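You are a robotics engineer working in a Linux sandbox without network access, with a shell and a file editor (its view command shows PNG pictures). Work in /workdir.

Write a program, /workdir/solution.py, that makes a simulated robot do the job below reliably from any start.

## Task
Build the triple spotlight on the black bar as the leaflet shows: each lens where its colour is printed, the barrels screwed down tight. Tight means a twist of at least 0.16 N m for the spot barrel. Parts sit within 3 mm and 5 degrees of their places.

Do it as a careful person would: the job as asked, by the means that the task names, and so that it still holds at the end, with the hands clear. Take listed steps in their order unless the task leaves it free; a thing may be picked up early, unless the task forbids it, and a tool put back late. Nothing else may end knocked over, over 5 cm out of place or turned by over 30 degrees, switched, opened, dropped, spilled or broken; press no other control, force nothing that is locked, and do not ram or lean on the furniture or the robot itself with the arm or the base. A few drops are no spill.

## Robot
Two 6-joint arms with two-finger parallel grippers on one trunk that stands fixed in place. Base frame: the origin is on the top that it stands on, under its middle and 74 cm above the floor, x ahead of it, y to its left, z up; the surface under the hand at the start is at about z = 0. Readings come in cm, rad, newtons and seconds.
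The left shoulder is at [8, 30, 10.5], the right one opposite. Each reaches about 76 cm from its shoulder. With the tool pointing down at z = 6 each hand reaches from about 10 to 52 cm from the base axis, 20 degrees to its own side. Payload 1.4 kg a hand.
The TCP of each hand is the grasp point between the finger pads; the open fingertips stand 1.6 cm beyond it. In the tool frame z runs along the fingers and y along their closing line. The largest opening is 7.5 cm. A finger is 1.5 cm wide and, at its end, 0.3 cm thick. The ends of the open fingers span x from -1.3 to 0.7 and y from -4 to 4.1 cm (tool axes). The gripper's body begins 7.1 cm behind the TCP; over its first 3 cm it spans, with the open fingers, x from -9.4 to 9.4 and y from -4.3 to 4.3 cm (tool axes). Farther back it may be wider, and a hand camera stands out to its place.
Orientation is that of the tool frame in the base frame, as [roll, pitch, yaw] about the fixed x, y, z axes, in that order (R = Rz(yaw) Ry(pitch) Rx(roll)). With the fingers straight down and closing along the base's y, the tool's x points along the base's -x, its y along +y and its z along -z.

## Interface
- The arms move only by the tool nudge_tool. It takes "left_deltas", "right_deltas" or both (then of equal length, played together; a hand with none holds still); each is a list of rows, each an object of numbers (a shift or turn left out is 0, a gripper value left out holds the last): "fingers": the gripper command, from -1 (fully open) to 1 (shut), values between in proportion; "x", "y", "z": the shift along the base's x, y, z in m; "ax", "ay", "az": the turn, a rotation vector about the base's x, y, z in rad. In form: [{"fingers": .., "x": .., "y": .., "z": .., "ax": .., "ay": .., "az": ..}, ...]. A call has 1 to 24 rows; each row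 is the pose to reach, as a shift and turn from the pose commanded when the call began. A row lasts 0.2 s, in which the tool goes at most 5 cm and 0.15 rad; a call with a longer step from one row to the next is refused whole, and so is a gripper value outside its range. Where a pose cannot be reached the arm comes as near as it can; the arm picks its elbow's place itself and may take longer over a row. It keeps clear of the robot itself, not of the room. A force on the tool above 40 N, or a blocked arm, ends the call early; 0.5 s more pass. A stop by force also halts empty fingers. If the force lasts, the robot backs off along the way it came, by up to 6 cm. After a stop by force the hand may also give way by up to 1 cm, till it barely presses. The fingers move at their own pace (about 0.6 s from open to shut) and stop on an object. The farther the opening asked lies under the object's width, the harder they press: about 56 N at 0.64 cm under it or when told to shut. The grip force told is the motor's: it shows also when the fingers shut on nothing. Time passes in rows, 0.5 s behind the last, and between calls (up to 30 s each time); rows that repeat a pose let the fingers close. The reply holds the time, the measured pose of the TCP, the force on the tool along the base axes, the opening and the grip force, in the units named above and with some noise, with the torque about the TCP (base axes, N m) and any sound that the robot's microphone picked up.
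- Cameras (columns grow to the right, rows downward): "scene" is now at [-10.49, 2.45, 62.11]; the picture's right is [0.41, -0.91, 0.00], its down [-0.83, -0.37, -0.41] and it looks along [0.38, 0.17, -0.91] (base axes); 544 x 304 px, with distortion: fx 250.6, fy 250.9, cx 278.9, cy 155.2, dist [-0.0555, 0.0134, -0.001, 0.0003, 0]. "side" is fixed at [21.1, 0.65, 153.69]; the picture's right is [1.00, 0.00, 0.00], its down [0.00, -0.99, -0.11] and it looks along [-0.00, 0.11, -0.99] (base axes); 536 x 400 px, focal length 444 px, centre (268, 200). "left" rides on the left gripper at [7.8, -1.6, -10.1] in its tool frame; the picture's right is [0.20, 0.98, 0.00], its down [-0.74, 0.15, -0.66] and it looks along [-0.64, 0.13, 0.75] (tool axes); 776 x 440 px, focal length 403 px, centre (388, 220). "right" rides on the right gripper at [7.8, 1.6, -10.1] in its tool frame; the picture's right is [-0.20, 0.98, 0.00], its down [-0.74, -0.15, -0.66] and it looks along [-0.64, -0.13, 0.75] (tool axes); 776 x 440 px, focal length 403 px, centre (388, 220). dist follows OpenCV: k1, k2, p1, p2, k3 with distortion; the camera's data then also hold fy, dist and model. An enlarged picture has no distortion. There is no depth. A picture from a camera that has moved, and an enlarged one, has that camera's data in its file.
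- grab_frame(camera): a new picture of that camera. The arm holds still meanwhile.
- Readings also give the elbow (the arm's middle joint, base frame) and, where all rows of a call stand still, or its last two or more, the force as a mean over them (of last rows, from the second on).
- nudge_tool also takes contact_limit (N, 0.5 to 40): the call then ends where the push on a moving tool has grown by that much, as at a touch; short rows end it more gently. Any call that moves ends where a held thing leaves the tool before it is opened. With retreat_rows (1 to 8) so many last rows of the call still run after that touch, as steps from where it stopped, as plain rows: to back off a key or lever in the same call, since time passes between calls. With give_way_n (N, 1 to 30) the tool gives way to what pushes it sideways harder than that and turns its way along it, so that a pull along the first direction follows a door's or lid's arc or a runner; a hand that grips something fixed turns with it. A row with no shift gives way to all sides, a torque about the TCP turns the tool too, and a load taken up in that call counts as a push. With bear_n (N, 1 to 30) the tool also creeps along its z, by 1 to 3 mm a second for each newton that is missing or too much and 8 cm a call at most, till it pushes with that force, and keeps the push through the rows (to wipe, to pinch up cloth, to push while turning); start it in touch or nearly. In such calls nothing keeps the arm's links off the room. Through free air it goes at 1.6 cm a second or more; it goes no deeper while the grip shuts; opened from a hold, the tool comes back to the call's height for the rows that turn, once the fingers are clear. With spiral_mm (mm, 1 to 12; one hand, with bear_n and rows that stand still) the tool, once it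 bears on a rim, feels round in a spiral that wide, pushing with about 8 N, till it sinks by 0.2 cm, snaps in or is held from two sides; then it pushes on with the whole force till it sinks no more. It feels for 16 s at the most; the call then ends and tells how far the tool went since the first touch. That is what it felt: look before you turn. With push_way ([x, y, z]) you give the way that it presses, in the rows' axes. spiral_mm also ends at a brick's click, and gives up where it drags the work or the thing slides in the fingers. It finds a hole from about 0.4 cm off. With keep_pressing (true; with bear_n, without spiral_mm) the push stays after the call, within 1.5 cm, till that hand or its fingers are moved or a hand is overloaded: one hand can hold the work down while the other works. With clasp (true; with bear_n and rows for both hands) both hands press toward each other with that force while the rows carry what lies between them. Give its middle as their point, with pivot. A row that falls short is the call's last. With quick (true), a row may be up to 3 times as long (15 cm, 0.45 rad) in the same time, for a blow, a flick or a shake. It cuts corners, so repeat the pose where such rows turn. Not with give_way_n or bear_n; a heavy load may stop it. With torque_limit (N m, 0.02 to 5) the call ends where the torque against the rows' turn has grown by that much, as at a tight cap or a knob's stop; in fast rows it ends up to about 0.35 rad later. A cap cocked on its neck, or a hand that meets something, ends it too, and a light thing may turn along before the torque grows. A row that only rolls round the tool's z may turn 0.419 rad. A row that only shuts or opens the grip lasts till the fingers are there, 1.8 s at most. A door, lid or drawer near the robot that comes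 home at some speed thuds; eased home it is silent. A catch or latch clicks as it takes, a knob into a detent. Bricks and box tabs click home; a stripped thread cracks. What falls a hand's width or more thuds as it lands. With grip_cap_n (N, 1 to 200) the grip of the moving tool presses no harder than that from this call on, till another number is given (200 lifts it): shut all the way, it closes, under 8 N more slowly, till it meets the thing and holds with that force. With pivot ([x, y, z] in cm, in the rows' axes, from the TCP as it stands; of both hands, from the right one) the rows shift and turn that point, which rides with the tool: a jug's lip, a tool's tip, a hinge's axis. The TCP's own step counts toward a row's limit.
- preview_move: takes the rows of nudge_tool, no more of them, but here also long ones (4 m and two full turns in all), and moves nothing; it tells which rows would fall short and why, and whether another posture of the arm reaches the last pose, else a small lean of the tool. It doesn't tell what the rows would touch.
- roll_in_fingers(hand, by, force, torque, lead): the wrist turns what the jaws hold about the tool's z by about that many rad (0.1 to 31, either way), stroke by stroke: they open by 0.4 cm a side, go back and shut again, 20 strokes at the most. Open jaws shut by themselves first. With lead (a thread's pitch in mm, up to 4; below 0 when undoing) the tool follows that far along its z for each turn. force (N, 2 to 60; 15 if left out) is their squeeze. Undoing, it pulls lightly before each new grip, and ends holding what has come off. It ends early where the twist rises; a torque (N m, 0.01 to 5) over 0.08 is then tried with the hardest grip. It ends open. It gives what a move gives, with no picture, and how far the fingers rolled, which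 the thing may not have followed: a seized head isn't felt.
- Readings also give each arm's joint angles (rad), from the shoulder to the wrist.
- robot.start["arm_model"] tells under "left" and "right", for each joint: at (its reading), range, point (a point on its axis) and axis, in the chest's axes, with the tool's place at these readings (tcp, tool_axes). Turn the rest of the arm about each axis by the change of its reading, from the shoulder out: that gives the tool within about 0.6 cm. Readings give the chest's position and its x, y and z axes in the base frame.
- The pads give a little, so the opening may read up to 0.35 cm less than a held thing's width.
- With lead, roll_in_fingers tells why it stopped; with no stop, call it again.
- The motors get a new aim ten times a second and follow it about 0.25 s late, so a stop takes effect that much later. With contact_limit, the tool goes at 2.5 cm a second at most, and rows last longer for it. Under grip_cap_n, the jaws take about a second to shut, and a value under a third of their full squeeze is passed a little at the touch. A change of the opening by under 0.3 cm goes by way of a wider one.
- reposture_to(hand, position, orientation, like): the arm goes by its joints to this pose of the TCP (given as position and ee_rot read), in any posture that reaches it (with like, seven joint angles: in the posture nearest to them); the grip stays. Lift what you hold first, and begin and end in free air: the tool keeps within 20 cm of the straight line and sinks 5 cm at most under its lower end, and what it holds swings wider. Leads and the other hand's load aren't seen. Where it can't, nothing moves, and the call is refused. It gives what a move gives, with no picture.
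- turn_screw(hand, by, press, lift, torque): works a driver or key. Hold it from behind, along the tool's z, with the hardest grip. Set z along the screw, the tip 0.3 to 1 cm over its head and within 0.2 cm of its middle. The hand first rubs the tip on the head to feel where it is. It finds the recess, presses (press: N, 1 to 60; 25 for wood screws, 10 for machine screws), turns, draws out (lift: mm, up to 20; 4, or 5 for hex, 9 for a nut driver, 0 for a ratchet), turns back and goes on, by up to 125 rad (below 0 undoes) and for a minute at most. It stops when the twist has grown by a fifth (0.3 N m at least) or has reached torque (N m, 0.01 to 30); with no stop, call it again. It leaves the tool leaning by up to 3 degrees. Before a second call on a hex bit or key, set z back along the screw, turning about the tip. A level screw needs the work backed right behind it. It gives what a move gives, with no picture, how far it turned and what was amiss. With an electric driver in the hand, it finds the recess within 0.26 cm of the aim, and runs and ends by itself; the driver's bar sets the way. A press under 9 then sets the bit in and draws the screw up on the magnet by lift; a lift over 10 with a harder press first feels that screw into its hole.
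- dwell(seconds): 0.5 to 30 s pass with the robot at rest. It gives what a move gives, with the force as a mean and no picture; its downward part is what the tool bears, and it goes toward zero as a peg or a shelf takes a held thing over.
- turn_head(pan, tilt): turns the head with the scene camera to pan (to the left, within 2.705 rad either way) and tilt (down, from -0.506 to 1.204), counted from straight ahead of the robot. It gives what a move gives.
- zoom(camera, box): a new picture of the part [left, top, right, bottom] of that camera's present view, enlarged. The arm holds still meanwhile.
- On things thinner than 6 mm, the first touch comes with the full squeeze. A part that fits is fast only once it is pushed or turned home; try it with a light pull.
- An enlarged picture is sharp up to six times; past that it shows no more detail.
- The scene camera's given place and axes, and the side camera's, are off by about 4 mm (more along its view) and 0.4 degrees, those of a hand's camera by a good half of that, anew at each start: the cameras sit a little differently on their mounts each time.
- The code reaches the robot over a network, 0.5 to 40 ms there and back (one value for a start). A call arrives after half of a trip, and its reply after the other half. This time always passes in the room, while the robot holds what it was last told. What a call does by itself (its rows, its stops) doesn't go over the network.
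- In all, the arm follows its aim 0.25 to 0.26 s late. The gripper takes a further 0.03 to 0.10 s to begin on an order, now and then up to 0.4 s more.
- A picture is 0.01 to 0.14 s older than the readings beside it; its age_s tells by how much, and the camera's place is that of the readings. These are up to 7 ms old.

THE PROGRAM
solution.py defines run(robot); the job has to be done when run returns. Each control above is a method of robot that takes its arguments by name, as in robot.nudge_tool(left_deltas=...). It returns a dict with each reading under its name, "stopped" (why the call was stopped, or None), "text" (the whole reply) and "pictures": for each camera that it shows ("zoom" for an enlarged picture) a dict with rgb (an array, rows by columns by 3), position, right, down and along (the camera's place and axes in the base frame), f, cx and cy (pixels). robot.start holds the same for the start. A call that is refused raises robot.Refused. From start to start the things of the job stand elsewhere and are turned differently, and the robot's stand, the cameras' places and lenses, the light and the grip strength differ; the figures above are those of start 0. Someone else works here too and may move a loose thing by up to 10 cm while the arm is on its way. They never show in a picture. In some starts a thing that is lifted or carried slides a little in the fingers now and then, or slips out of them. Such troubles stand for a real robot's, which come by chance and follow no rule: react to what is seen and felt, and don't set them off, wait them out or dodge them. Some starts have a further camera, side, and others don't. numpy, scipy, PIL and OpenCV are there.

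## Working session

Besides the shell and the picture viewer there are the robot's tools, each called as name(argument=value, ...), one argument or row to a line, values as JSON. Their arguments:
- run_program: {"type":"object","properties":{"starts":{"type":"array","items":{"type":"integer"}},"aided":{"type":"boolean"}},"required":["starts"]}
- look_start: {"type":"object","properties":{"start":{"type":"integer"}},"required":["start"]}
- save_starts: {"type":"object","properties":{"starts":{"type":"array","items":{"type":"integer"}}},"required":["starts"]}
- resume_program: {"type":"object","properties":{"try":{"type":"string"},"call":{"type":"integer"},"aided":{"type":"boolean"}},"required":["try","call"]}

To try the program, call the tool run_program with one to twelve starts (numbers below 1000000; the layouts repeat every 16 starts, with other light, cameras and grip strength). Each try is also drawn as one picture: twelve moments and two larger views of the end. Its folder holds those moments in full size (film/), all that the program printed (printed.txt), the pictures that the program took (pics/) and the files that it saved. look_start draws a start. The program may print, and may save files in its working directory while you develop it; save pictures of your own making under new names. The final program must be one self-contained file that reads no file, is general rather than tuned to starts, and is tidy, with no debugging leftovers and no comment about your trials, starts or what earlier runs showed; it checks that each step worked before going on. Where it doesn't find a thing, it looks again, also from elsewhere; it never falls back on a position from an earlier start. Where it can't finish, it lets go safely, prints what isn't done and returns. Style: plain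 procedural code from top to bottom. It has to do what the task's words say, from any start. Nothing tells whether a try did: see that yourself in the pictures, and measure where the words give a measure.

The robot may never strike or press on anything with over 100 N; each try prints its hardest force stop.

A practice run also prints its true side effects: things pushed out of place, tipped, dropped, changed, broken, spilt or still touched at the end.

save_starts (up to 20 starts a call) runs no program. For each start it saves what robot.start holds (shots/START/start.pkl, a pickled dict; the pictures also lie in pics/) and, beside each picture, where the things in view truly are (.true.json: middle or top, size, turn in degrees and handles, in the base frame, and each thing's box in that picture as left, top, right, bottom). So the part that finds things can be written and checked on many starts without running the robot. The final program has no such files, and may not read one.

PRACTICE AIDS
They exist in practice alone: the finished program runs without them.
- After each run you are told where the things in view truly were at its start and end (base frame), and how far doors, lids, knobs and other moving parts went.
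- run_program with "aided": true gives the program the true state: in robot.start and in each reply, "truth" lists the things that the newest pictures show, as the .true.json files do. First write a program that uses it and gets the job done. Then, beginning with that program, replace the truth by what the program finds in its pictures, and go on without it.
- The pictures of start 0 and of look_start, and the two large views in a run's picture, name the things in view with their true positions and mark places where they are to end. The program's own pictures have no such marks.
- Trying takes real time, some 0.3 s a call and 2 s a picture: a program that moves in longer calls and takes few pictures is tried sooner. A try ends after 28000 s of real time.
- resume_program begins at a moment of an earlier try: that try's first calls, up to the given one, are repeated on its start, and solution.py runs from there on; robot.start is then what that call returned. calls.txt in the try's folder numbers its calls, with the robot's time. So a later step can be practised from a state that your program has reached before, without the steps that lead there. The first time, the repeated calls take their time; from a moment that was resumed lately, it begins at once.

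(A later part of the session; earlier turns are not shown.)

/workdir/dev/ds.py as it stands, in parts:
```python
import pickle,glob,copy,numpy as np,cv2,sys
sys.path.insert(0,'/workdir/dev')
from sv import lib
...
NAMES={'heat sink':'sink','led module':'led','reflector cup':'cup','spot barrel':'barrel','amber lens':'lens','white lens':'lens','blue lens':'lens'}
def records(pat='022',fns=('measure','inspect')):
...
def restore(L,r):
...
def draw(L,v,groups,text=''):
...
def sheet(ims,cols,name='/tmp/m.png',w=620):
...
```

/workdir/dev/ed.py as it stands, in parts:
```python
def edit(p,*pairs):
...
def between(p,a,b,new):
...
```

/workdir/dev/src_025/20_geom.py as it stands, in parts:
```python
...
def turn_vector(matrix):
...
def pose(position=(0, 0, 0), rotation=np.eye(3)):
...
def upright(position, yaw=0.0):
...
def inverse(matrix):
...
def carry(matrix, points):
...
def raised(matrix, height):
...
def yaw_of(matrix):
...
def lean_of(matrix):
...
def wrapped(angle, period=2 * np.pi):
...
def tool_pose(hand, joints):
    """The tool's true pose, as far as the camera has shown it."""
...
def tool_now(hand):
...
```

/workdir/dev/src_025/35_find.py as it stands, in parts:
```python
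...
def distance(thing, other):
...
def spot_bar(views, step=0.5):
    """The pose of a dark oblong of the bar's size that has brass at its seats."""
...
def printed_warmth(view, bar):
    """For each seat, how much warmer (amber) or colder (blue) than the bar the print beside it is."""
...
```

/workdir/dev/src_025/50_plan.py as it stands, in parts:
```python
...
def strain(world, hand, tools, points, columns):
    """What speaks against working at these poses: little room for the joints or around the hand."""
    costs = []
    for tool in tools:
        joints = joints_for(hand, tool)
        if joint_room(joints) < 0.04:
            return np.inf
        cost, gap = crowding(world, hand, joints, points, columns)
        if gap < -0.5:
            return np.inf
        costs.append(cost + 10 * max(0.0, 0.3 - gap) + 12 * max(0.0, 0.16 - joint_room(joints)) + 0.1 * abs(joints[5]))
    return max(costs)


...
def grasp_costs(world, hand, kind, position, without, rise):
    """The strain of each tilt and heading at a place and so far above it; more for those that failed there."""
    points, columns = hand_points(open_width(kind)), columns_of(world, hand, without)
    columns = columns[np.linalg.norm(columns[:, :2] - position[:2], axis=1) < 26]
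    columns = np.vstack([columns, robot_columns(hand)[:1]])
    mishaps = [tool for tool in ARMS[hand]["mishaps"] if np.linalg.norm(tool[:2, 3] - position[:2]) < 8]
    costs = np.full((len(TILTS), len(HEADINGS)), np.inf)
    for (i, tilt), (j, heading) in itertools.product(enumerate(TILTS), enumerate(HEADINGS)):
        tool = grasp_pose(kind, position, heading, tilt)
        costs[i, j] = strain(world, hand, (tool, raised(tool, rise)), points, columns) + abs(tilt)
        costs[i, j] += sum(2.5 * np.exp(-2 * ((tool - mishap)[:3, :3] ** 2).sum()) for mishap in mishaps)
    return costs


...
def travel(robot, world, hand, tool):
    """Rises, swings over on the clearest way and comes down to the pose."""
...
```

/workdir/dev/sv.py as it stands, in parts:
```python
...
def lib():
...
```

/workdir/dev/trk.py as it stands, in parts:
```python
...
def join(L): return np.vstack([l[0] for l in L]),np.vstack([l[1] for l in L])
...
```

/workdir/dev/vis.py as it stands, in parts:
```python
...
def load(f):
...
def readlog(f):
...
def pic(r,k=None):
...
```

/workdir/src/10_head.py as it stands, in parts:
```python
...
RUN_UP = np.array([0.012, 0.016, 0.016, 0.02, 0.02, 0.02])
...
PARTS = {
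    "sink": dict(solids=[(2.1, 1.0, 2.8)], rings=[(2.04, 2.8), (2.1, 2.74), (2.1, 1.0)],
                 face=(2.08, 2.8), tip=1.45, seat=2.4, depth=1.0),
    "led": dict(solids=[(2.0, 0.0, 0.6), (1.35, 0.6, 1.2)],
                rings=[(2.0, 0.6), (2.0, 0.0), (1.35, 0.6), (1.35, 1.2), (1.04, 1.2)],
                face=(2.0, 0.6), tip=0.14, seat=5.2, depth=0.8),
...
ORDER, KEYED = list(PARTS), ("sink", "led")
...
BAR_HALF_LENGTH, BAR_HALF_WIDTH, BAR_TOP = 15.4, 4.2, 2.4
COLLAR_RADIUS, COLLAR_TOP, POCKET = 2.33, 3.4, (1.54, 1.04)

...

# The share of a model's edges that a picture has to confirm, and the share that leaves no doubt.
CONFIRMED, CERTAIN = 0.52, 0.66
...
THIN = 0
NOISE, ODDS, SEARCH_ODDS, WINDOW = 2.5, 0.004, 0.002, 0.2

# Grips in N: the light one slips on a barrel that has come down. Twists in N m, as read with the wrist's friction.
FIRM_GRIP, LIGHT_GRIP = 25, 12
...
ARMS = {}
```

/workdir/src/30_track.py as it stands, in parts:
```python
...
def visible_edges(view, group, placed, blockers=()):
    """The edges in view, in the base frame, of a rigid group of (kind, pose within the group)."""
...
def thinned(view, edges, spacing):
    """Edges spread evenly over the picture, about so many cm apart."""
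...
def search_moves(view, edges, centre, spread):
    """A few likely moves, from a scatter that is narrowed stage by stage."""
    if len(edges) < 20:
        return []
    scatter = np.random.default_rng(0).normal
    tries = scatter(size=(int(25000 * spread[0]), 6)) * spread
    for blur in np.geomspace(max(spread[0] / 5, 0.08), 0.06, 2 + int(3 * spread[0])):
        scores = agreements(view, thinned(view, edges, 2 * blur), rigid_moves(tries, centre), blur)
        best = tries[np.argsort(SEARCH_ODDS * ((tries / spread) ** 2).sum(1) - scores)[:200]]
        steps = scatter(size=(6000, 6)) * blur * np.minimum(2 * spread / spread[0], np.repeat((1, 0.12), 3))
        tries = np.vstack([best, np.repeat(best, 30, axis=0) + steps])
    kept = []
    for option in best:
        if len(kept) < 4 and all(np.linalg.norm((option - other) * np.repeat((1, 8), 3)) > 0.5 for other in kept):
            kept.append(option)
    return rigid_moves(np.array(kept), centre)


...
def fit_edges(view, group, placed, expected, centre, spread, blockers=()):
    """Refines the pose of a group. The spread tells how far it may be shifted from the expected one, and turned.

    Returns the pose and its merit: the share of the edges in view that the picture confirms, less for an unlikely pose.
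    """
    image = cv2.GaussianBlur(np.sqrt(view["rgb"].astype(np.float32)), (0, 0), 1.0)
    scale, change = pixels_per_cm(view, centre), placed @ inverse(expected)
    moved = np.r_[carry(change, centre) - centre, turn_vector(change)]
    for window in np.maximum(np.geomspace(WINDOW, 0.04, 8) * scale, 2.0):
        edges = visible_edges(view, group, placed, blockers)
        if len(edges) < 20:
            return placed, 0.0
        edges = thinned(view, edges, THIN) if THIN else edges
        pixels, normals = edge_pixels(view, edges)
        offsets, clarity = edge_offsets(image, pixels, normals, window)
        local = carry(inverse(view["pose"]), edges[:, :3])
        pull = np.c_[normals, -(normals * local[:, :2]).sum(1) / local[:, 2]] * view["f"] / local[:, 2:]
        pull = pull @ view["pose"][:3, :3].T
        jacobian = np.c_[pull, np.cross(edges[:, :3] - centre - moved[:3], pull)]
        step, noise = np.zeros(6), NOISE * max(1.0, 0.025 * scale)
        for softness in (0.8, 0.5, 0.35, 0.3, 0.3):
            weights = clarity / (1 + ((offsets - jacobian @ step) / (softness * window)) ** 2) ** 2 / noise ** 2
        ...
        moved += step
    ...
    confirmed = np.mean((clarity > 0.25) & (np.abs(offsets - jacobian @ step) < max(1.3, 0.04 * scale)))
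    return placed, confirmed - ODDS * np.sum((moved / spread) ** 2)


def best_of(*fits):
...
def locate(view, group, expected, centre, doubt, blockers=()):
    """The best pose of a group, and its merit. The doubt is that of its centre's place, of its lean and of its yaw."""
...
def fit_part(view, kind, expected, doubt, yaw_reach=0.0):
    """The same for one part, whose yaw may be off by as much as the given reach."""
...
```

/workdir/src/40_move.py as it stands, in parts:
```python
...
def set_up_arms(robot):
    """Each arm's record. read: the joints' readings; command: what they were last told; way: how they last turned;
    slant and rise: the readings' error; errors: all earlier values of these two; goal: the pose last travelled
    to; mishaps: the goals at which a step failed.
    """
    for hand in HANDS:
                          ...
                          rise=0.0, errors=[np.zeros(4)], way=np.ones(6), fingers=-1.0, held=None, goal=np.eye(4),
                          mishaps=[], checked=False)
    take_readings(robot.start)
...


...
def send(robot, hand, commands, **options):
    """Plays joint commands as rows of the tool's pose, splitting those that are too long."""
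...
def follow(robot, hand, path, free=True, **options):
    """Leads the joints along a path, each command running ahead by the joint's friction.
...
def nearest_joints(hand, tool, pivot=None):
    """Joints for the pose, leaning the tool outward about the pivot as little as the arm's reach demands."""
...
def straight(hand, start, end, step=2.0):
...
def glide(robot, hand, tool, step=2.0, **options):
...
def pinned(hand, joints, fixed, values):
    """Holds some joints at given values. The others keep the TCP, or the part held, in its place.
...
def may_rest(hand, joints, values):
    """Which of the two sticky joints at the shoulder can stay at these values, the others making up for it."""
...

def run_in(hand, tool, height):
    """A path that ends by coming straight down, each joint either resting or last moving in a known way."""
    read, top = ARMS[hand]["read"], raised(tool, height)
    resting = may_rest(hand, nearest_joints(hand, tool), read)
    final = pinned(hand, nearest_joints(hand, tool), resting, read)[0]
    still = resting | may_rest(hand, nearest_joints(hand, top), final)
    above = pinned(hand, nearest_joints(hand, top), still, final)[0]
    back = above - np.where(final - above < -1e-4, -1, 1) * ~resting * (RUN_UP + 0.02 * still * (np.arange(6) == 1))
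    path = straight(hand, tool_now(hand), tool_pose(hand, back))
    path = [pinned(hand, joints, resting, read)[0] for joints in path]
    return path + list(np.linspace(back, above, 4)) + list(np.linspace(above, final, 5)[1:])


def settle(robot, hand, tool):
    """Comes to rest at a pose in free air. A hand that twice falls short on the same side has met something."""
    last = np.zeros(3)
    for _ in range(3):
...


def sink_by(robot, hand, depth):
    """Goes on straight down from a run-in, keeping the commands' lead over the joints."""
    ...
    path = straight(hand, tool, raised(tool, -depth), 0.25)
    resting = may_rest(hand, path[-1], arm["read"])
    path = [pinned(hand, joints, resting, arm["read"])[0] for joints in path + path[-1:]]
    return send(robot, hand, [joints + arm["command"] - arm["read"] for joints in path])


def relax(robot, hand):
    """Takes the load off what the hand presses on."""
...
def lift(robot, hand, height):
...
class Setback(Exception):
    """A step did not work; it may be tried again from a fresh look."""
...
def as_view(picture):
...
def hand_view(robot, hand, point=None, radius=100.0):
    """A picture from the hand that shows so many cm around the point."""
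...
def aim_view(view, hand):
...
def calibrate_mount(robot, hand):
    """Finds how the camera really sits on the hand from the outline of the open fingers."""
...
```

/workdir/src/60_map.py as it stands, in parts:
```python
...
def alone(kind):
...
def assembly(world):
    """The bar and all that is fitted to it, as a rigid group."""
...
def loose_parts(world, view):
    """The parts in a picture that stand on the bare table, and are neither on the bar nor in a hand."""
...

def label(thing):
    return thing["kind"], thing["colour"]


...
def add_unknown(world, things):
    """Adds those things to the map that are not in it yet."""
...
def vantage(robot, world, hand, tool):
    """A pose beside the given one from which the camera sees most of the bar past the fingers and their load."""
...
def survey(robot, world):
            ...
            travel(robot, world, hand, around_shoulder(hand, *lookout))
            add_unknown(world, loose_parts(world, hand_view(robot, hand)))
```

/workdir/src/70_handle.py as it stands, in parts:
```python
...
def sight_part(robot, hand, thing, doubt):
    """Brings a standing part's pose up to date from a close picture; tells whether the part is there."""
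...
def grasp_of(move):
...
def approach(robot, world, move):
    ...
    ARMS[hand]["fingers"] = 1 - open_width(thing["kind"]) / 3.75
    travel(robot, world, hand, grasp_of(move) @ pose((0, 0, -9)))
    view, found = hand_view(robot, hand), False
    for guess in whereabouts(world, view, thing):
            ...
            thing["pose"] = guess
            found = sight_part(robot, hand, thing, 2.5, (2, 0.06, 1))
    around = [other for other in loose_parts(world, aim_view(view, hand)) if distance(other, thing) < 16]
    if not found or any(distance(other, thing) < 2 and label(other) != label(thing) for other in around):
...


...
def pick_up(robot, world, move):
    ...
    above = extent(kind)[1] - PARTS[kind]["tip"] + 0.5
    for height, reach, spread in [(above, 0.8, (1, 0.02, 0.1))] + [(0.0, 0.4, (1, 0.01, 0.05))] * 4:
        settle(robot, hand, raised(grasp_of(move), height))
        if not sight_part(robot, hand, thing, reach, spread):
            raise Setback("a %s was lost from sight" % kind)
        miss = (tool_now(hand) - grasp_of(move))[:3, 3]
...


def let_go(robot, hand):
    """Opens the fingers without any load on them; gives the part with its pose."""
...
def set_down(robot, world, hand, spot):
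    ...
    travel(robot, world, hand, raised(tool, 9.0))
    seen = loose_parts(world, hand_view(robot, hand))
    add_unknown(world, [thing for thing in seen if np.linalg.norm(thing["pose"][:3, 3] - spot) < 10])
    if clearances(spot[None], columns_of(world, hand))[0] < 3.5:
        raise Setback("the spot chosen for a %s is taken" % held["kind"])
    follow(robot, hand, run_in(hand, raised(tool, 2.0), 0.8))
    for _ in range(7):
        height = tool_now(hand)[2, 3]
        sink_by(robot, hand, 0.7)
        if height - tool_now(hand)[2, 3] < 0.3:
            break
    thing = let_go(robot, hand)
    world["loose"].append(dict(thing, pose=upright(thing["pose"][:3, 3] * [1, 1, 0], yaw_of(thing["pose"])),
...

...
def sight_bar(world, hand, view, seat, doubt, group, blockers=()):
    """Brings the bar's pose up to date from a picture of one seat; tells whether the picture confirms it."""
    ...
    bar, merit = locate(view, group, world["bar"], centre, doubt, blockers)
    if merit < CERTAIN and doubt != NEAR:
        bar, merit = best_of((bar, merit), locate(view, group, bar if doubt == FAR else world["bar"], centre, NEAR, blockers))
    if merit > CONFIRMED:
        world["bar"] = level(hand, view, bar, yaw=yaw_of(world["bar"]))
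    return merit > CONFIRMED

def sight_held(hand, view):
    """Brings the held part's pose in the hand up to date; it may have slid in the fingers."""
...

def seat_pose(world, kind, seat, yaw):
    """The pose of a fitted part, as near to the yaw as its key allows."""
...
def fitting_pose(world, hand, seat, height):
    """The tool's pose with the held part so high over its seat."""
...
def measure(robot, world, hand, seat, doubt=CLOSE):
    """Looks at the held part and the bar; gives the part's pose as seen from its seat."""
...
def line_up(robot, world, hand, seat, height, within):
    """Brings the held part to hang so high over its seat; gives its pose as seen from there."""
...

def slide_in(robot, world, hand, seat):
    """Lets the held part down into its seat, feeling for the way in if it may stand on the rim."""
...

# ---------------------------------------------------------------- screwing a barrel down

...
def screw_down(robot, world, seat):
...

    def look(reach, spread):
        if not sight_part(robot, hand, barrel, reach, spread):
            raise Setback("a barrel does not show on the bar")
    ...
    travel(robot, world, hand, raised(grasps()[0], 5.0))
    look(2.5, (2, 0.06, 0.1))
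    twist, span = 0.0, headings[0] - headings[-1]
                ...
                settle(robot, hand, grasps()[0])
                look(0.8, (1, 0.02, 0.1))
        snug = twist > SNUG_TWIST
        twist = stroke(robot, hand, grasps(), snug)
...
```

View /tmp/m.png

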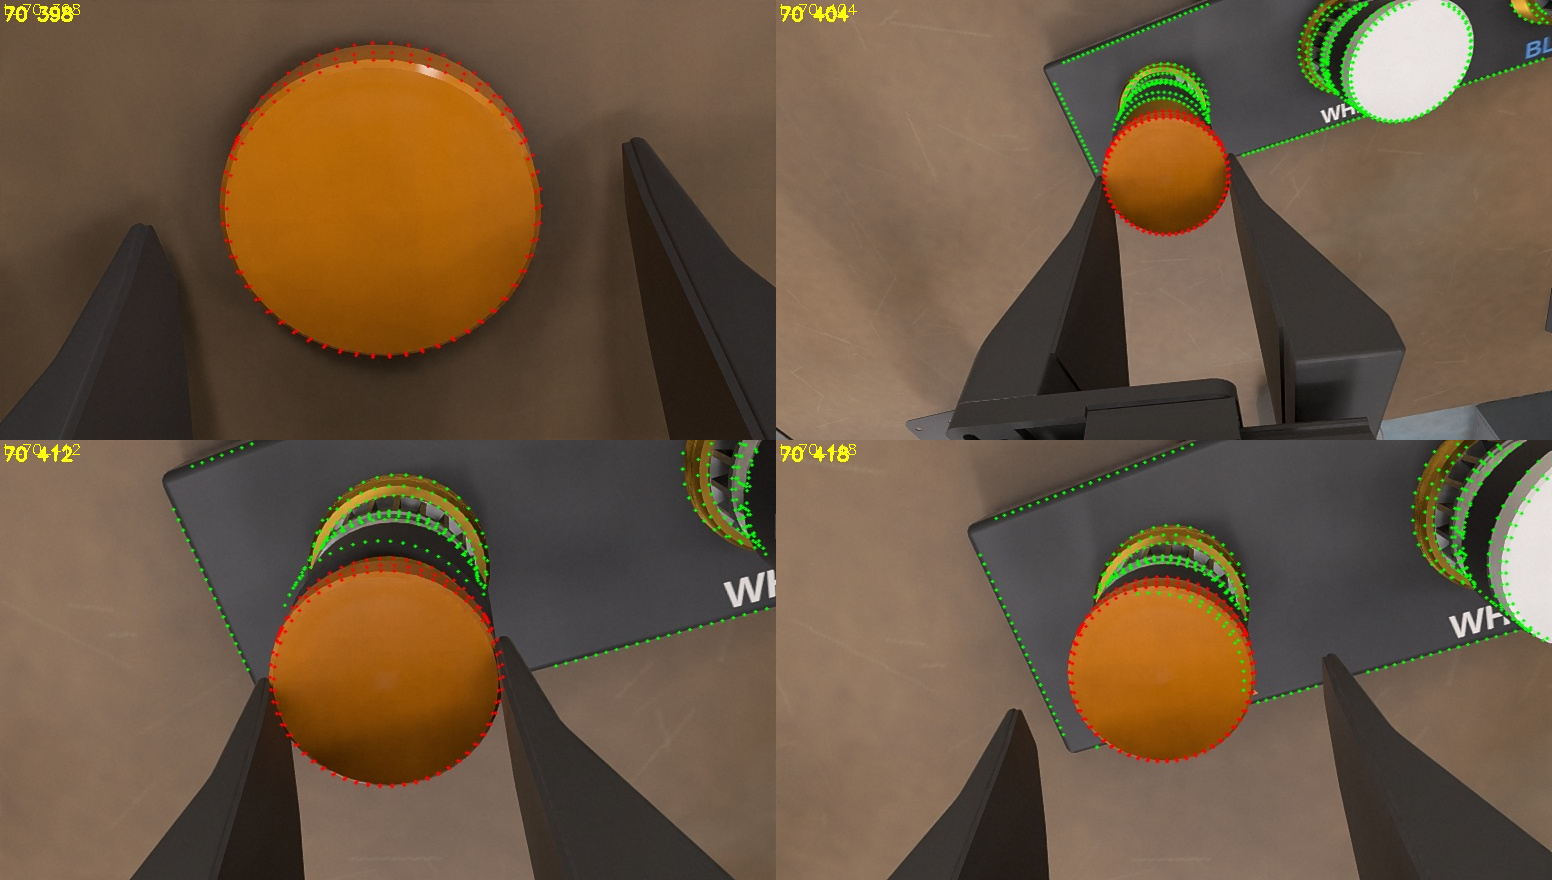

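```bash
cd /workdir/dev; cat > /tmp/e.py <<'E'
import sys; sys.path.insert(0,'/workdir/dev')
from ed import *
edit('src/30_track.py',('''        edges = thinned(view, edges, THIN) if THIN else edges
''',''),('NOISE * max(1.0, 0.025 * scale)','max(2.2, 0.055 * scale)'),('np.geomspace(WINDOW, 0.04, 8)','np.geomspace(0.2, 0.04, 8)'),
('confirmed - ODDS * np.sum','confirmed - 0.004 * np.sum'),('SEARCH_ODDS * ((tries','0.002 * ((tries'))
between('src/10_head.py','# The share of a model','# Grips in N','''# The merit that a model's fit to a picture has to have, and the merit that leaves no doubt.
CONFIRMED, CERTAIN = 0.5, 0.65

# The doubt about a thing's place, lean and yaw as a hand sees it: after a long, a short and a tiny move;
# for a part on the way down to it; for a part that is held, that has been let go and that has slid.
FAR, NEAR, CLOSE = (1.2, 0.05, 0.05), (0.45, 0.025, 0.025), (0.2, 0.01, 0.01)
ABOVE, BESIDE = (0.6, 0.04, 0.05), (0.25, 0.015, 0.03)
HELD, LET_GO, SLID = (0.15, 0.015, 0.03), (0.25, 0.04, 0.05), (0.8, 0.15, 0.1)

''')
between('src/40_move.py','def run_in(','def settle(','''def run_in(hand, tool, height):
    """A path that ends by coming straight down, each joint either resting or last moving in a known way."""
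    arm = ARMS[hand]
    above, final = nearest_joints(hand, raised(tool, height)), nearest_joints(hand, tool)
    arm["still"] = may_rest(hand, above, final)
    resting = arm["still"] & may_rest(hand, final, arm["read"])
    final = pinned(hand, final, resting, arm["read"])[0]
    above = pinned(hand, above, arm["still"], final)[0]
    run_up = (RUN_UP + arm["still"] * [0, 0.02, 0, 0, 0, 0]) * ~resting
    back = above - np.where(final - above < -1e-4, -run_up, run_up)
    path = straight(hand, tool_now(hand), tool_pose(hand, back))
    path = [pinned(hand, joints, resting, arm["read"])[0] for joints in path]
    return path + list(np.linspace(back, above, 4)) + list(np.linspace(above, final, 5)[1:])


''')
edit('src/40_move.py',('''    resting = may_rest(hand, path[-1], arm["read"])
    path = [pinned(hand, joints, resting, arm["read"])[0] for joints in path + path[-1:]]
''','''    path = [pinned(hand, joints, arm["still"], arm["read"])[0] for joints in path + path[-1:]]
'''),
('''slant and rise: the readings' error; errors: all earlier values of these two; goal: the pose last travelled
    to; mishaps: the goals at which a step failed.
''','''still: those that the last run-in held; slant and rise: the readings' error; errors: all earlier values of
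    these two; goal: the pose last travelled to; mishaps: the goals at which a step failed.
'''),
('''                          mishaps=[], checked=False)''','''                          still=np.zeros(6, bool), mishaps=[], checked=False)'''))
edit('src/50_plan.py',('''    """What speaks against working at these poses: little room for the joints or around the hand."""''',
'''    """What speaks against working at these poses: little room for the joints or around the hand, and mishaps."""'''),
('''    return max(costs)
''','''    return max(costs) + sum(2.5 * np.exp(-2 * ((tools[0] - mishap)[:3, :3] ** 2).sum())
                            for mishap in ARMS[hand]["mishaps"] if np.linalg.norm((tools[0] - mishap)[:2, 3]) < 10)
'''),
(''' and so far above it; more for those that failed there."""''',''' and so far above it."""'''),
('''    mishaps = [tool for tool in ARMS[hand]["mishaps"] if np.linalg.norm(tool[:2, 3] - position[:2]) < 8]
''',''),
('''        costs[i, j] += sum(2.5 * np.exp(-2 * ((tool - mishap)[:3, :3] ** 2).sum()) for mishap in mishaps)
''',''))
edit('src/70_handle.py',('''    travel(robot, world, hand, grasp_of(move) @ pose((0, 0, -9)))
''','''    over = nearest_joints(hand, grasp_of(move) @ pose((2.5, 0, -9)), pivot=thing["pose"][:3, 3])
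    travel(robot, world, hand, tool_pose(hand, over))
'''),('thing, 2.5, (2, 0.06, 1))','thing, FAR)'),
('''    for height, reach, spread in [(above, 0.8, (1, 0.02, 0.1))] + [(0.0, 0.4, (1, 0.01, 0.05))] * 4:
''','''    for height, doubt in [(above, ABOVE)] + [(0.0, BESIDE)] * 4:
'''),('''        if not sight_part(robot, hand, thing, reach, spread):
            raise Setback("a %s was lost''','''        if not (sight_part(robot, hand, thing, doubt) or sight_part(robot, hand, thing, FAR)):
            raise Setback("a %s was lost'''),
('''    follow(robot, hand, run_in(hand, raised(tool, 2.0), 0.8))
    for _ in range(7):
        height = tool_now(hand)[2, 3]
        sink_by(robot, hand, 0.7)
        if height - tool_now(hand)[2, 3] < 0.3:
            break
''','''    settle(robot, hand, raised(tool, 1.6))
    aim = tool_now(hand)[2, 3]
    while tool_now(hand)[2, 3] < aim + 0.6 and aim > tool[2, 3] - 2.5:
        aim -= 0.5
        sink_by(robot, hand, 0.5)
    if tool_now(hand)[2, 3] > tool[2, 3] + 1.1:
        raise Setback("a %s does not get down to the table" % held["kind"])
'''),
('''    def look(reach, spread):
        if not sight_part(robot, hand, barrel, reach, spread):''','''    def look(doubt):
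        if not (sight_part(robot, hand, barrel, doubt) or sight_part(robot, hand, barrel, FAR)):'''),
('look(2.5, (2, 0.06, 0.1))','look(FAR)'),('''                look(0.8, (1, 0.02, 0.1))
        snug''','''                look(NEAR)
        snug'''),('look(0.8, (1, 0.02, 0.1))','look(NEAR)'))
between('src/70_handle.py','def slide_in(','# ---------------------------------------------------------------- screwing','''def slide_in(robot, world, hand, seat, rim, bottom=0.0):
    """Lets the held part down between these heights over its seat, feeling for the way in if it stands on the rim."""
    arm = ARMS[hand]
    for _ in range(3):
        offset = line_up(robot, world, hand, seat, rim + 0.3, 0.07)
        sink_by(robot, hand, offset[2, 3] - rim + 0.65)
        offset = measure(robot, world, hand, seat)
        for _ in range(2):
            if bottom + 0.1 < offset[2, 3] < rim - 0.25:
                sink_by(robot, hand, offset[2, 3] - bottom + 0.4)
                offset = measure(robot, world, hand, seat)
        if offset[2, 3] > bottom + 0.18 and lean_of(offset) < 0.1:
            relax(robot, hand)
            send(robot, hand, [arm["command"]] * 4, bear_n=8, spiral_mm=3, push_way=[0, 0, -1])
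            arm["command"] = nearest_joints(hand, raised(tool_now(hand), -0.8))
            offset = measure(robot, world, hand, seat)
        down = offset[2, 3] < bottom + max(0.3, (rim - bottom) / 2.5)
        if down and np.linalg.norm(offset[:2, 3]) < 0.35 and lean_of(offset) < 0.1:
            return
        relax(robot, hand)
        lift(robot, hand, rim + 1.0 - offset[2, 3])
    raise Setback("a %s would not go into its seat" % arm["held"]["kind"])


def slip_over(robot, world, hand, seat):
    """Lowers the held barrel over the stack, stage by stage, until it rests on the thread."""
    depth = PARTS["barrel"]["depth"]
    offset = line_up(robot, world, hand, seat, depth + 0.5, 0.12)
    sink_by(robot, hand, offset[2, 3] - depth + 1.0)
    if measure(robot, world, hand, seat)[2, 3] > depth - 0.4:
        raise Setback("a barrel would not go over its lens")
    glide(robot, hand, fitting_pose(world, hand, seat, 3.5), 0.5)
    measure(robot, world, hand, seat)
    slide_in(robot, world, hand, seat, COLLAR_TOP - BAR_TOP + 0.1, THREAD_START)


def inspect(robot, world, hand, seat, thing):
    """Looks at a part that has been let go on a seat. If it does not sit there, it counts as loose again."""
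    kind, stack, below = thing["kind"], world["stacks"][seat], assembly(world)
    stack.append(kind)
    view = hand_view(robot, hand, thing["pose"][:3, 3], 5.5)
    placed, merit = find_near(view, kind, thing["pose"], LET_GO)
    in_view = inverse(view["pose"]) @ placed
    if merit < CONFIRMED or not sight_bar(world, hand, view, seat, CLOSE, below, [(kind, placed)]):
        raise Setback("a %s does not show on the bar" % kind)
    placed = view["pose"] @ in_view
    offset = inverse(seat_pose(world, kind, seat, thing["end_yaw"])) @ placed
    height, aside = offset[2, 3], np.linalg.norm(offset[:2, 3])
    if not -0.7 < height < max(0.36, 0.6 * PARTS[kind]["depth"]) or aside > 0.45 or lean_of(offset) > 0.13:
        print("A %s does not sit as it should and is taken again." % kind)
        del stack[len(stack) - (2 if height < -0.7 else 1):]
        world["loose"].append(dict(thing, pose=upright(placed[:3, 3], yaw_of(placed))))


def mount(robot, world, hand, seat):
    """Fits the held part, lets go and checks that it sits."""
    kind = ARMS[hand]["held"]["kind"]
    depth = PARTS[kind]["depth"]
    over = fitting_pose(world, hand, seat, depth + 3.5)
    travel(robot, world, hand, vantage(robot, world, hand, over) if kind == "barrel" else over)
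    measure(robot, world, hand, seat, FAR)
    settle(robot, hand, fitting_pose(world, hand, seat, depth + 1.2))
    measure(robot, world, hand, seat, NEAR)
    if kind == "barrel":
        slip_over(robot, world, hand, seat)
        let_go(robot, hand)
        world["stacks"][seat].append(kind)
    else:
        slide_in(robot, world, hand, seat, depth)
        inspect(robot, world, hand, seat, let_go(robot, hand))
    lift(robot, hand, 1.5)


''')
between('src/70_handle.py','def sight_held(','def seat_pose(','''def find_near(view, kind, expected, doubt):
    """A part's pose and its merit; where it is not clearly as expected, it may have slid."""
    fit = fit_part(view, kind, expected, doubt)
    return fit if fit[1] > CERTAIN else best_of(fit, fit_part(view, kind, expected, SLID, 0.3))


def sight_held(hand, view):
    """Brings the held part's pose in the hand up to date."""
    held = ARMS[hand]["held"]
    placed, merit = find_near(view, held["kind"], view["tool"] @ held["pose"], HELD)
    if merit < CONFIRMED:
        raise Setback("a %s does not show in the fingers" % held["kind"])
    held["pose"] = inverse(view["tool"]) @ placed
    return placed


''')
edit('src/70_handle.py',('''    if merit < CERTAIN and doubt != NEAR:
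        bar, merit = best_of((bar, merit), locate(view, group, bar if doubt == FAR else world["bar"], centre, NEAR, blockers))
''','''    if merit < CERTAIN and doubt != NEAR:
        expected = bar if doubt == FAR else world["bar"]
        bar, merit = best_of((bar, merit), locate(view, group, expected, centre, NEAR, blockers))
'''))
edit('src/10_head.py',('COLLAR_RADIUS, COLLAR_TOP, POCKET = 2.33, 3.4, (1.54, 1.04)','COLLAR_RADIUS, COLLAR_TOP, THREAD_START, POCKET = 2.33, 3.4, 0.5, (1.54, 1.04)'))
E
python3 /tmp/e.py; python3 lint.py; ./ctx.sh 024_start70 514 521; cat > /tmp/a.py <<'E'
import sys; sys.path.insert(0,'/workdir/dev')
from ds import *
np.set_printoptions(precision=2,suppress=True,linewidth=200)
L=lib(); globals().update(L)
ims=[]
for r in records('024',('approach',)):
    w,v=restore(L,r); w['overhang']=np.full((1,1),-10,np.float32)
    for t in loose_parts(w,v):
        T=[x for x in r['truth'] if NAMES.get(x['name'])==t['kind'] and (t['colour'] is None or x['name'].startswith(t['colour']))]
        d=min([np.hypot(*(x['centre'][:2]-t['pose'][:2,3])) for x in T] or [99])
        if d>5:
            print(r['run'],r['n'],label(t),t['pose'][:2,3],'%.1f'%d,label(r['args']['thing']),'%.1f'%distance(t,r['args']['thing']))
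            ims.append(draw(L,v,[(visible_edges(v,alone(t['kind']),t['pose']),(0,0,255))],'%s %d %s'%(r['run'],r['n'],t['kind'])))
sheet(ims[:12],3,w=500)
E
python3 /tmp/a.py
```

```text
unused set()
arity best_of 1451
arity best_of 1460
long 1042 122
long 1051 125
long 1076 126
long 1288 123
long 1589 121
long 1675 121
 515   stroke True 0.49 [(-20.0, 5.9)]
 516   sight_part True [barrel 0.95,barrel 0.96] change [-0.7 -0.6 -0.  -0.  -0.  -0. ] bias [ 1.7  0.   1.1 -1.7]
 516  approach right ('barrel', None) at [41.7 -9.4] seat 1 spot None cost 1.3 tilt 0.2 head 0.00->0.13  t=890 real=1531
 520   sight_part True [barrel 0.94,barrel 0.94] change [ 2.4 -3.9  0.  -0.  -0.  -0.2] bias [ 2.2 -0.1  1.1 -0.6]
 520   !! approach a barrel is no longer where it was []
 520  withdraw 
64 182 ('cup', None) [21.45 26.53] 18.8 ('sink', None) 0.1
64 925 ('sink', None) [34.25 15.6 ] 18.1 ('barrel', None) 40.5
64 925 ('lens', 'white') [37.25 18.67] 22.7 ('barrel', None) 44.8
66 236 ('cup', None) [36.6  52.91] 6.1 ('led', None) 40.6
66 353 ('lens', 'white') [ 39.5  -29.97] 18.8 ('lens', 'amber') 10.4
70 519 ('lens', 'white') [41.71 -9.25] 10.6 ('barrel', None) 0.2
73 95 ('cup', None) [22.75  7.6 ] 12.4 ('sink', None) 0.8
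73 574 ('sink', None) [ 38.83 -45.04] 41.5 ('lens', 'blue') 33.9
74 74 ('cup', None) [50.89 31.09] 19.2 ('sink', None) 0.6
74 328 ('sink', None) [ 16.   -15.15] 15.3 ('cup', None) 43.1
76 299 ('sink', None) [ 44.29 -11.92] 14.2 ('cup', None) 22.9
76 325 ('sink', None) [48.76 14.68] 19.8 ('cup', None) 12.1
76 390 ('barrel', None) [52.02 -6.11] 20.3 ('lens', 'white') 11.3
77 80 ('sink', None) [ 43.75 -21.74] 10.6 ('sink', None) 26.9
77 468 ('cup', None) [ 32.67 -41.73] 13.1 ('lens', 'amber') 18.5
77 520 ('cup', None) [42.12 -3.4 ] 10.0 ('lens', 'amber') 33.3
78 109 ('cup', None) [30.91 19.13] 5.1 ('sink', None) 24.1
```

View /tmp/m.png

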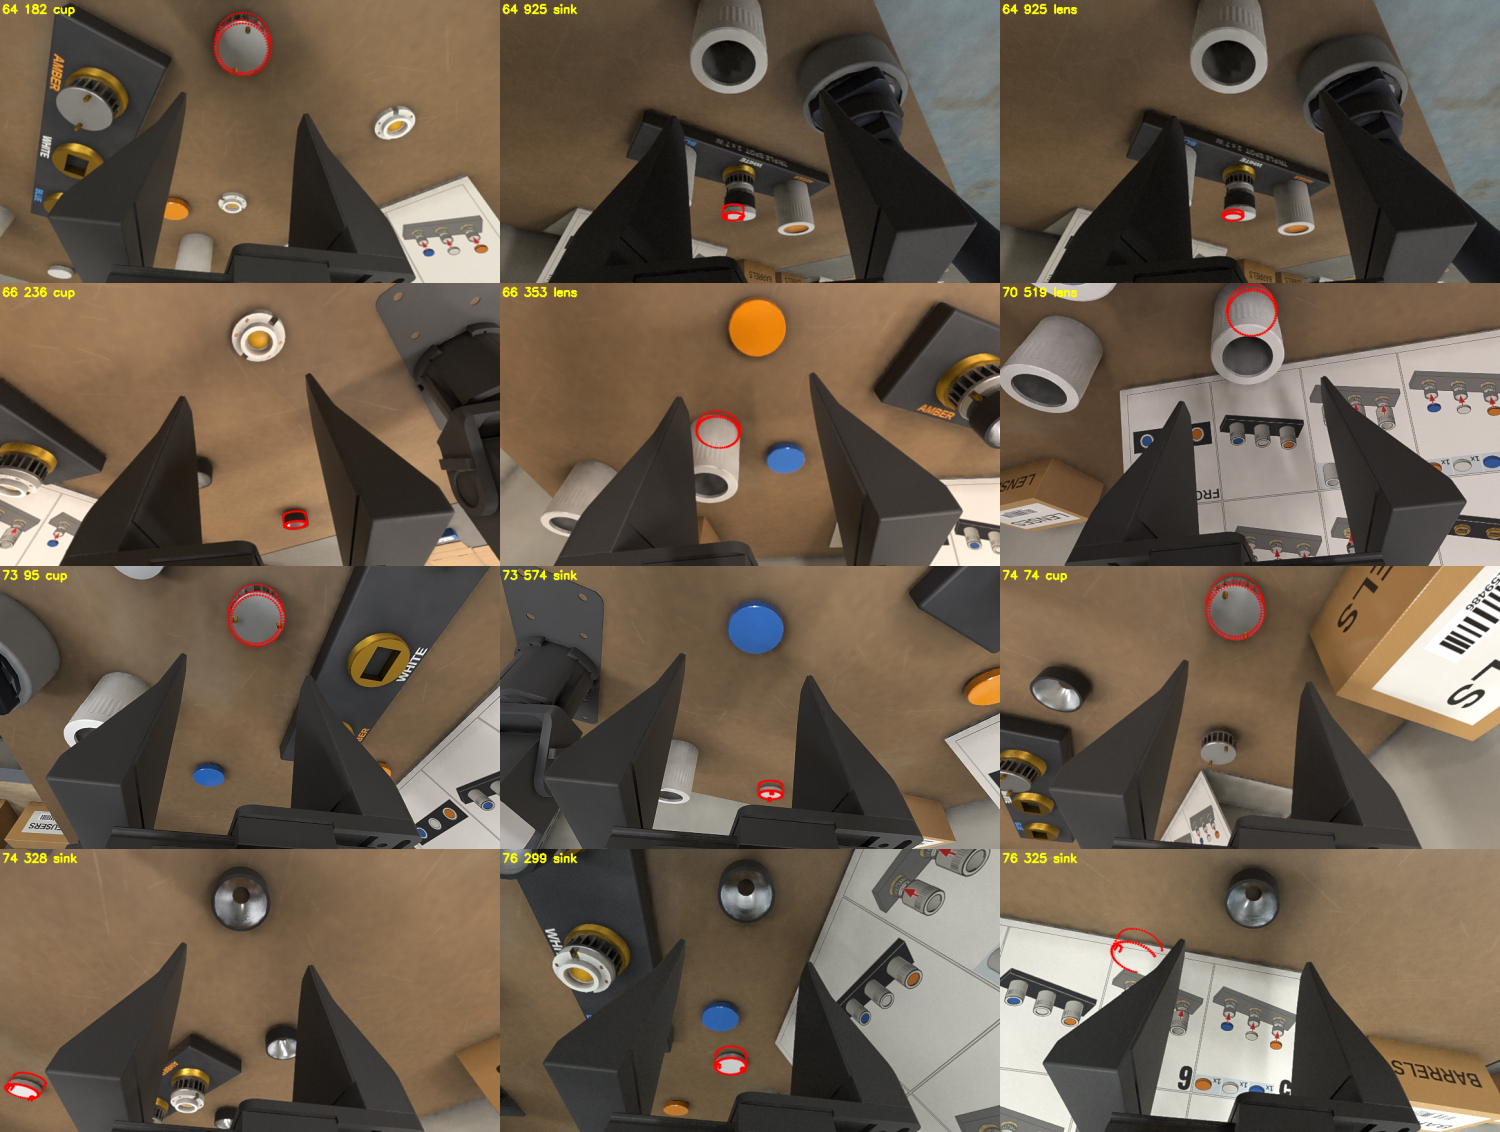

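```bash
cd /workdir/dev; cat > h1.py <<'E'
import sys; sys.path.insert(0,'/workdir/dev')
from ds import *
import multiprocessing as mp
np.set_printoptions(precision=2,suppress=True,linewidth=200)
L=lib(); globals().update(L)
def one(r):
    w,v=restore(L,r); w['overhang']=np.full((1,1),-10,np.float32); out=[]
    for t in loose_parts(w,v):
        T=[x for x in r['truth'] if NAMES.get(x['name'])==t['kind'] and (t['colour'] is None or x['name'].startswith(t['colour']))]
        d=min([np.hypot(*(x['centre'][:2]-t['pose'][:2,3])) for x in T] or [99])
        rng=np.linalg.norm(t['pose'][:3,3]-v['pose'][:3,3])
        if rng>36: continue
        ms={k:fit_part(v,k,raised(t['pose'],PARTS[t['kind']]['face'][1]-PARTS[k]['face'][1]),(0.6,0.05,0.05),np.pi/2)[1] for k in ([t['kind']] if d<=5 else ORDER)}
        out.append((d>5,t['kind'],ms,r['run'],r['n'],rng))
    return out
with mp.Pool(2) as p: O=sum(p.map(one,list(records('024',('approach','survey','set_down')))),[])
for k in ORDER: print(k,len([o for o in O if o[1]==k]),np.percentile([o[2][k] for o in O if not o[0] and o[1]==k],(0,3,10,25,50)))
for o in O:
    if o[0]: print(o[1],o[3:5],'%.0f'%o[5],{k:round(float(m),2) for k,m in o[2].items()})
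E
timeout 580 python3 h1.py
```

```text
sink 39 [0.7  0.73 0.77 0.81 0.83]
led 106 [0.67 0.83 0.86 0.9  0.92]
cup 124 [0.45 0.63 0.78 0.87 0.92]
lens 78 [0.65 0.74 0.77 0.8  0.83]
barrel 62 [0.52 0.79 0.81 0.85 0.88]
cup ('64', 182) 24 {'sink': 0.86, 'led': 0.26, 'cup': 0.57, 'lens': 0.72, 'barrel': 0.28}
lens ('66', 353) 28 {'sink': 0.24, 'led': 0.2, 'cup': 0.28, 'lens': 0.42, 'barrel': 0.25}
lens ('70', 519) 26 {'sink': 0.42, 'led': 0.34, 'cup': 0.45, 'lens': 0.45, 'barrel': 0.35}
cup ('73', 95) 24 {'sink': 0.87, 'led': 0.35, 'cup': 0.63, 'lens': 0.81, 'barrel': 0.22}
cup ('74', 74) 23 {'sink': 0.93, 'led': 0.32, 'cup': 0.59, 'lens': 0.82, 'barrel': 0.2}
sink ('76', 325) 29 {'sink': 0.45, 'led': 0.28, 'cup': 0.36, 'lens': 0.46, 'barrel': 0.3}
barrel ('76', 390) 27 {'sink': 0.29, 'led': 0.33, 'cup': 0.23, 'lens': 0.29, 'barrel': 0.22}
cup ('77', 468) 26 {'sink': 0.29, 'led': 0.2, 'cup': 0.35, 'lens': 0.46, 'barrel': 0.24}
```

```bash
cd /workdir/dev; cat > /tmp/e.py <<'E'
import sys; sys.path.insert(0,'/workdir/dev')
from ed import *
edit('src/60_map.py',('''def label(thing):''','''def parts_near(world, view, place, radius):
    """The loose parts round a place that a hand's picture shows beyond doubt."""
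    things = [thing for thing in loose_parts(world, view) if np.linalg.norm((thing["pose"][:3, 3] - place)[:2]) < radius]
    return [thing for thing in things if fit_part(view, thing["kind"], thing["pose"], ABOVE, np.pi / 2)[1] > CERTAIN]


def label(thing):'''),
('add_unknown(world, loose_parts(world, hand_view(robot, hand)))','add_unknown(world, parts_near(world, hand_view(robot, hand), tool_now(hand)[:3, 3], 35))'))
edit('src/70_handle.py',('''around = [other for other in loose_parts(world, aim_view(view, hand)) if distance(other, thing) < 16]''','''around = parts_near(world, aim_view(view, hand), thing["pose"][:3, 3], 16)'''),
('''    seen = loose_parts(world, hand_view(robot, hand))
    add_unknown(world, [thing for thing in seen if np.linalg.norm(thing["pose"][:3, 3] - spot) < 10])
''','''    add_unknown(world, parts_near(world, hand_view(robot, hand), spot, 10))
'''))
E
python3 /tmp/e.py; cat > h2.py <<'E'
import sys; sys.path.insert(0,'/workdir/dev')
from ds import *
from vis import readlog,pic
import multiprocessing as mp, time
np.set_printoptions(precision=2,suppress=True,linewidth=200)
L=lib(); globals().update(L)
def one(d):
    log=[e for e in readlog(d+'/log.pkl') if e[0]!='note']; out=''
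    V=pickle.load(open(d+'/views.pkl','rb'))
    for r in V:
        if r['fn']=='calibrate_mount':
            w,v=restore(L,r); h=r['hand']; L['hand_view']=lambda *a:dict(v); f=L['locate']; got=[]
            L['locate']=lambda *a:(got.append(f(*a)),got[-1])[1]; calibrate_mount(None,h); L['locate']=f
            D=inverse(V[-1]['arms'][h]['mount'])@ARMS[h]['mount']; T=V[-1]['arms'][h]['mount']@inverse(ARMS[h]['mount'])
            out+=' cal %.2f d=%.2f/%.2f'%(got[0][1],np.linalg.norm(T[:3,3]),np.degrees(np.linalg.norm(turn_vector(D))))
    for i,e in enumerate(log):
        if e[0]=='grab_frame':
            v=as_view(pic(log[i+1][2])); b=[t for t in log[i+1][2]['truth'] if t['name']=='ceiling bar'][0]
            later=[r for r in V if r['n']>i and r['world'].get('stacks')]; w=(later[0] if later else V[-1])['world']; 
            w=copy.deepcopy(w)
            if not later: w['stacks']=[list(ORDER)]*3
            if i<80 and log[i-1][0]=='turn_head':
                tiles=[as_view(pic(x[2])) for x in log[i-21:i] if x[0]=='zoom']; bar=spot_bar(tiles)
            else: bar=[r for r in V if r['n']<i][-1]['world']['bar']
            P,m=locate(v,assembly(w),bar,carry(bar,(0,0,3)),(1.0,0.01,0.04))
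            out+=' | %.2f %.1f %.1f'%(m,np.hypot(*(P[:2,3]-b['centre'][:2])),np.degrees(wrapped(yaw_of(P)-np.radians(b['yaw']),np.pi)))
            if i<80: out+=str(printed_warmth(v,P))
    return d[-2:]+out
with mp.Pool(2) as p: print('\n'.join(p.map(one,sorted(glob.glob('/workdir/runs/024_*')))))
E
timeout 580 python3 h2.py; grep -h "calibrate_mount\|survey \[" ../runs/024_start7[0-2]/trace.txt | cut -c1-60
```

```text
64 cal 0.99 d=0.00/0.03 cal 1.00 d=0.00/0.08 | 0.97 0.0 -0.8[-0.53  0.01  0.8 ] | 0.97 0.0 -0.8 | 0.95 0.0 -0.9 | 0.93 0.1 -0.9 | 0.93 0.1 -0.9 | 0.94 0.1 -0.8
66 cal 0.99 d=0.01/0.14 cal 0.99 d=0.00/0.04 | 0.99 0.6 -0.1[ 0.84  0.01 -0.49] | 0.92 0.7 -0.0 | 0.92 0.9 0.1
68 cal 1.00 d=0.00/0.03 cal 1.00 d=0.00/0.06 | 0.97 0.2 -0.2[-0.56  0.    0.75] | 0.89 0.2 -0.2 | 0.88 0.2 -0.0 | 0.91 0.0 -0.3
70 cal 0.99 d=0.00/0.07 cal 1.00 d=0.00/0.03 | 0.97 0.4 0.4[-0.55  0.01  0.74] | 0.81 0.4 0.2 | 0.92 0.5 0.4
71 cal 0.97 d=0.01/0.14 cal 1.00 d=0.00/0.06 | 0.98 0.3 0.2[-0.56  0.    0.67] | 0.86 0.4 -0.0 | 0.77 0.4 -0.0 | 0.74 0.6 -0.1 | 0.73 0.5 -0.2 | 0.71 0.3 -0.0 | 0.70 0.3 0.1 | 0.71 0.3 0.1 | 0.71 0.3 0.1 | 0.79 0.2 0.1 | 0.80 0.3 0.1 | 0.79 0.3 0.1 | 0.79 0.3 0.1 | 0.80 0.3 0.1 | 0.79 0.3 0.1
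72 cal 0.96 d=0.00/0.10 cal 1.00 d=0.00/0.07 | 0.95 0.4 -0.6[ 0.95  0.02 -0.55] | 0.92 0.4 -0.6 | 0.82 0.3 -1.2 | 0.90 0.5 -1.0
73 cal 0.99 d=0.00/0.03 cal 0.99 d=0.00/0.08 | 0.97 0.1 0.5[ 0.8   0.02 -0.47] | 0.99 0.1 0.6 | 0.83 0.2 0.5 | 0.84 0.2 0.5 | 0.83 0.2 0.5 | 0.80 0.1 0.5 | 0.93 0.1 -0.2
74 cal 1.00 d=0.00/0.06 cal 1.00 d=0.00/0.10 | 0.98 0.6 -0.2[-0.53  0.01  0.75] | 0.95 0.5 -0.3 | 0.86 0.5 -0.4 | 0.82 0.6 -0.2 | 0.92 0.6 -0.4
75 cal 0.99 d=0.00/0.05 cal 0.99 d=0.00/0.04 | 0.96 0.3 0.5[-0.57  0.01  0.83] | 0.94 0.3 0.5 | 0.93 0.3 0.4 | 0.91 0.3 0.4 | 0.91 0.3 0.4 | 0.91 0.3 0.4 | 0.91 0.3 0.4 | 0.92 0.3 0.4 | 0.91 0.3 0.4
76 cal 0.98 d=0.00/0.08 cal 1.00 d=0.00/0.09 | 0.98 0.5 -0.5[-0.53  0.01  0.77] | 0.93 0.5 -0.5 | 0.93 0.4 0.3
77 cal 0.99 d=0.00/0.03 cal 0.99 d=0.00/0.13 | 0.96 0.7 0.3[-0.51  0.01  0.66] | 0.94 0.7 0.2 | 0.84 0.6 -0.4 | 0.92 0.7 -0.0
78 cal 1.00 d=0.00/0.05 cal 1.00 d=0.00/0.03 | 0.96 0.3 -0.6[ 0.97  0.03 -0.55] | 0.97 0.2 -0.6[ 0.96  0.03 -0.55] | 0.95 0.3 -0.6 | 0.73 0.3 -0.6 | 0.86 0.3 -0.6 | 0.57 0.1 -0.7 | 0.65 0.1 -0.6 | 0.82 0.3 -0.7 | 0.88 0.3 0.3 | 0.88 0.3 0.3 | 0.92 0.3 -0.3
   8  calibrate_mount left True [fingers 0.99]
  10  calibrate_mount right True [fingers 1.00]
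  39  survey [bar 0.88] ['blue', 'white', 'amber'] [315.  -6
 548  survey [bar 0.76] ['blue', 'white', 'amber'] [316.  -6
   8  calibrate_mount left True [fingers 0.99]
  10  calibrate_mount right True [fingers 1.00]
  39  survey [bar 0.83] ['blue', 'white', 'amber'] [370.8 -1
 202  survey [bar 0.81] ['blue', 'white', 'amber'] [366.1 -1
 252  survey [bar 0.70] ['blue', 'white', 'amber'] [365.6 -1
 554  survey [bar 0.72] ['blue', 'white', 'amber'] [367.8 -1
 643  survey [bar 0.70] ['blue', 'white', 'amber'] [368.1 -1
 876  survey [bar 0.70] ['blue', 'white', 'amber'] [373.4 -1
 959  survey [bar 0.71] ['blue', 'white', 'amber'] [373.7 -1
1011  survey [bar 0.69] ['blue', 'white', 'amber'] [373.8 -1
1112  survey [bar 0.70] ['blue', 'white', 'amber'] [373.6 -1
1319  survey [bar 0.78] ['blue', 'white', 'amber'] [373.7 -1
1347  survey [bar 0.78] ['blue', 'white', 'amber'] [373.6 -1
1378  survey [bar 0.79] ['blue', 'white', 'amber'] [373.6 -1
1409  survey [bar 0.78] ['blue', 'white', 'amber'] [373.7 -1
1440  survey [bar 0.78] ['blue', 'white', 'amber'] [373.6 -1
1473  survey [bar 0.79] ['blue', 'white', 'amber'] [373.7 -1
   8  calibrate_mount left True [fingers 0.96]
  10  calibrate_mount right True [fingers 1.00]
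  50  survey [bar 0.86] ['amber', 'white', 'blue'] [ 315.1 -
 151  survey [bar 0.86] ['amber', 'white', 'blue'] [ 315.  -
 745  survey [bar 0.82] ['amber', 'white', 'blue'] [ 317.5 -
```

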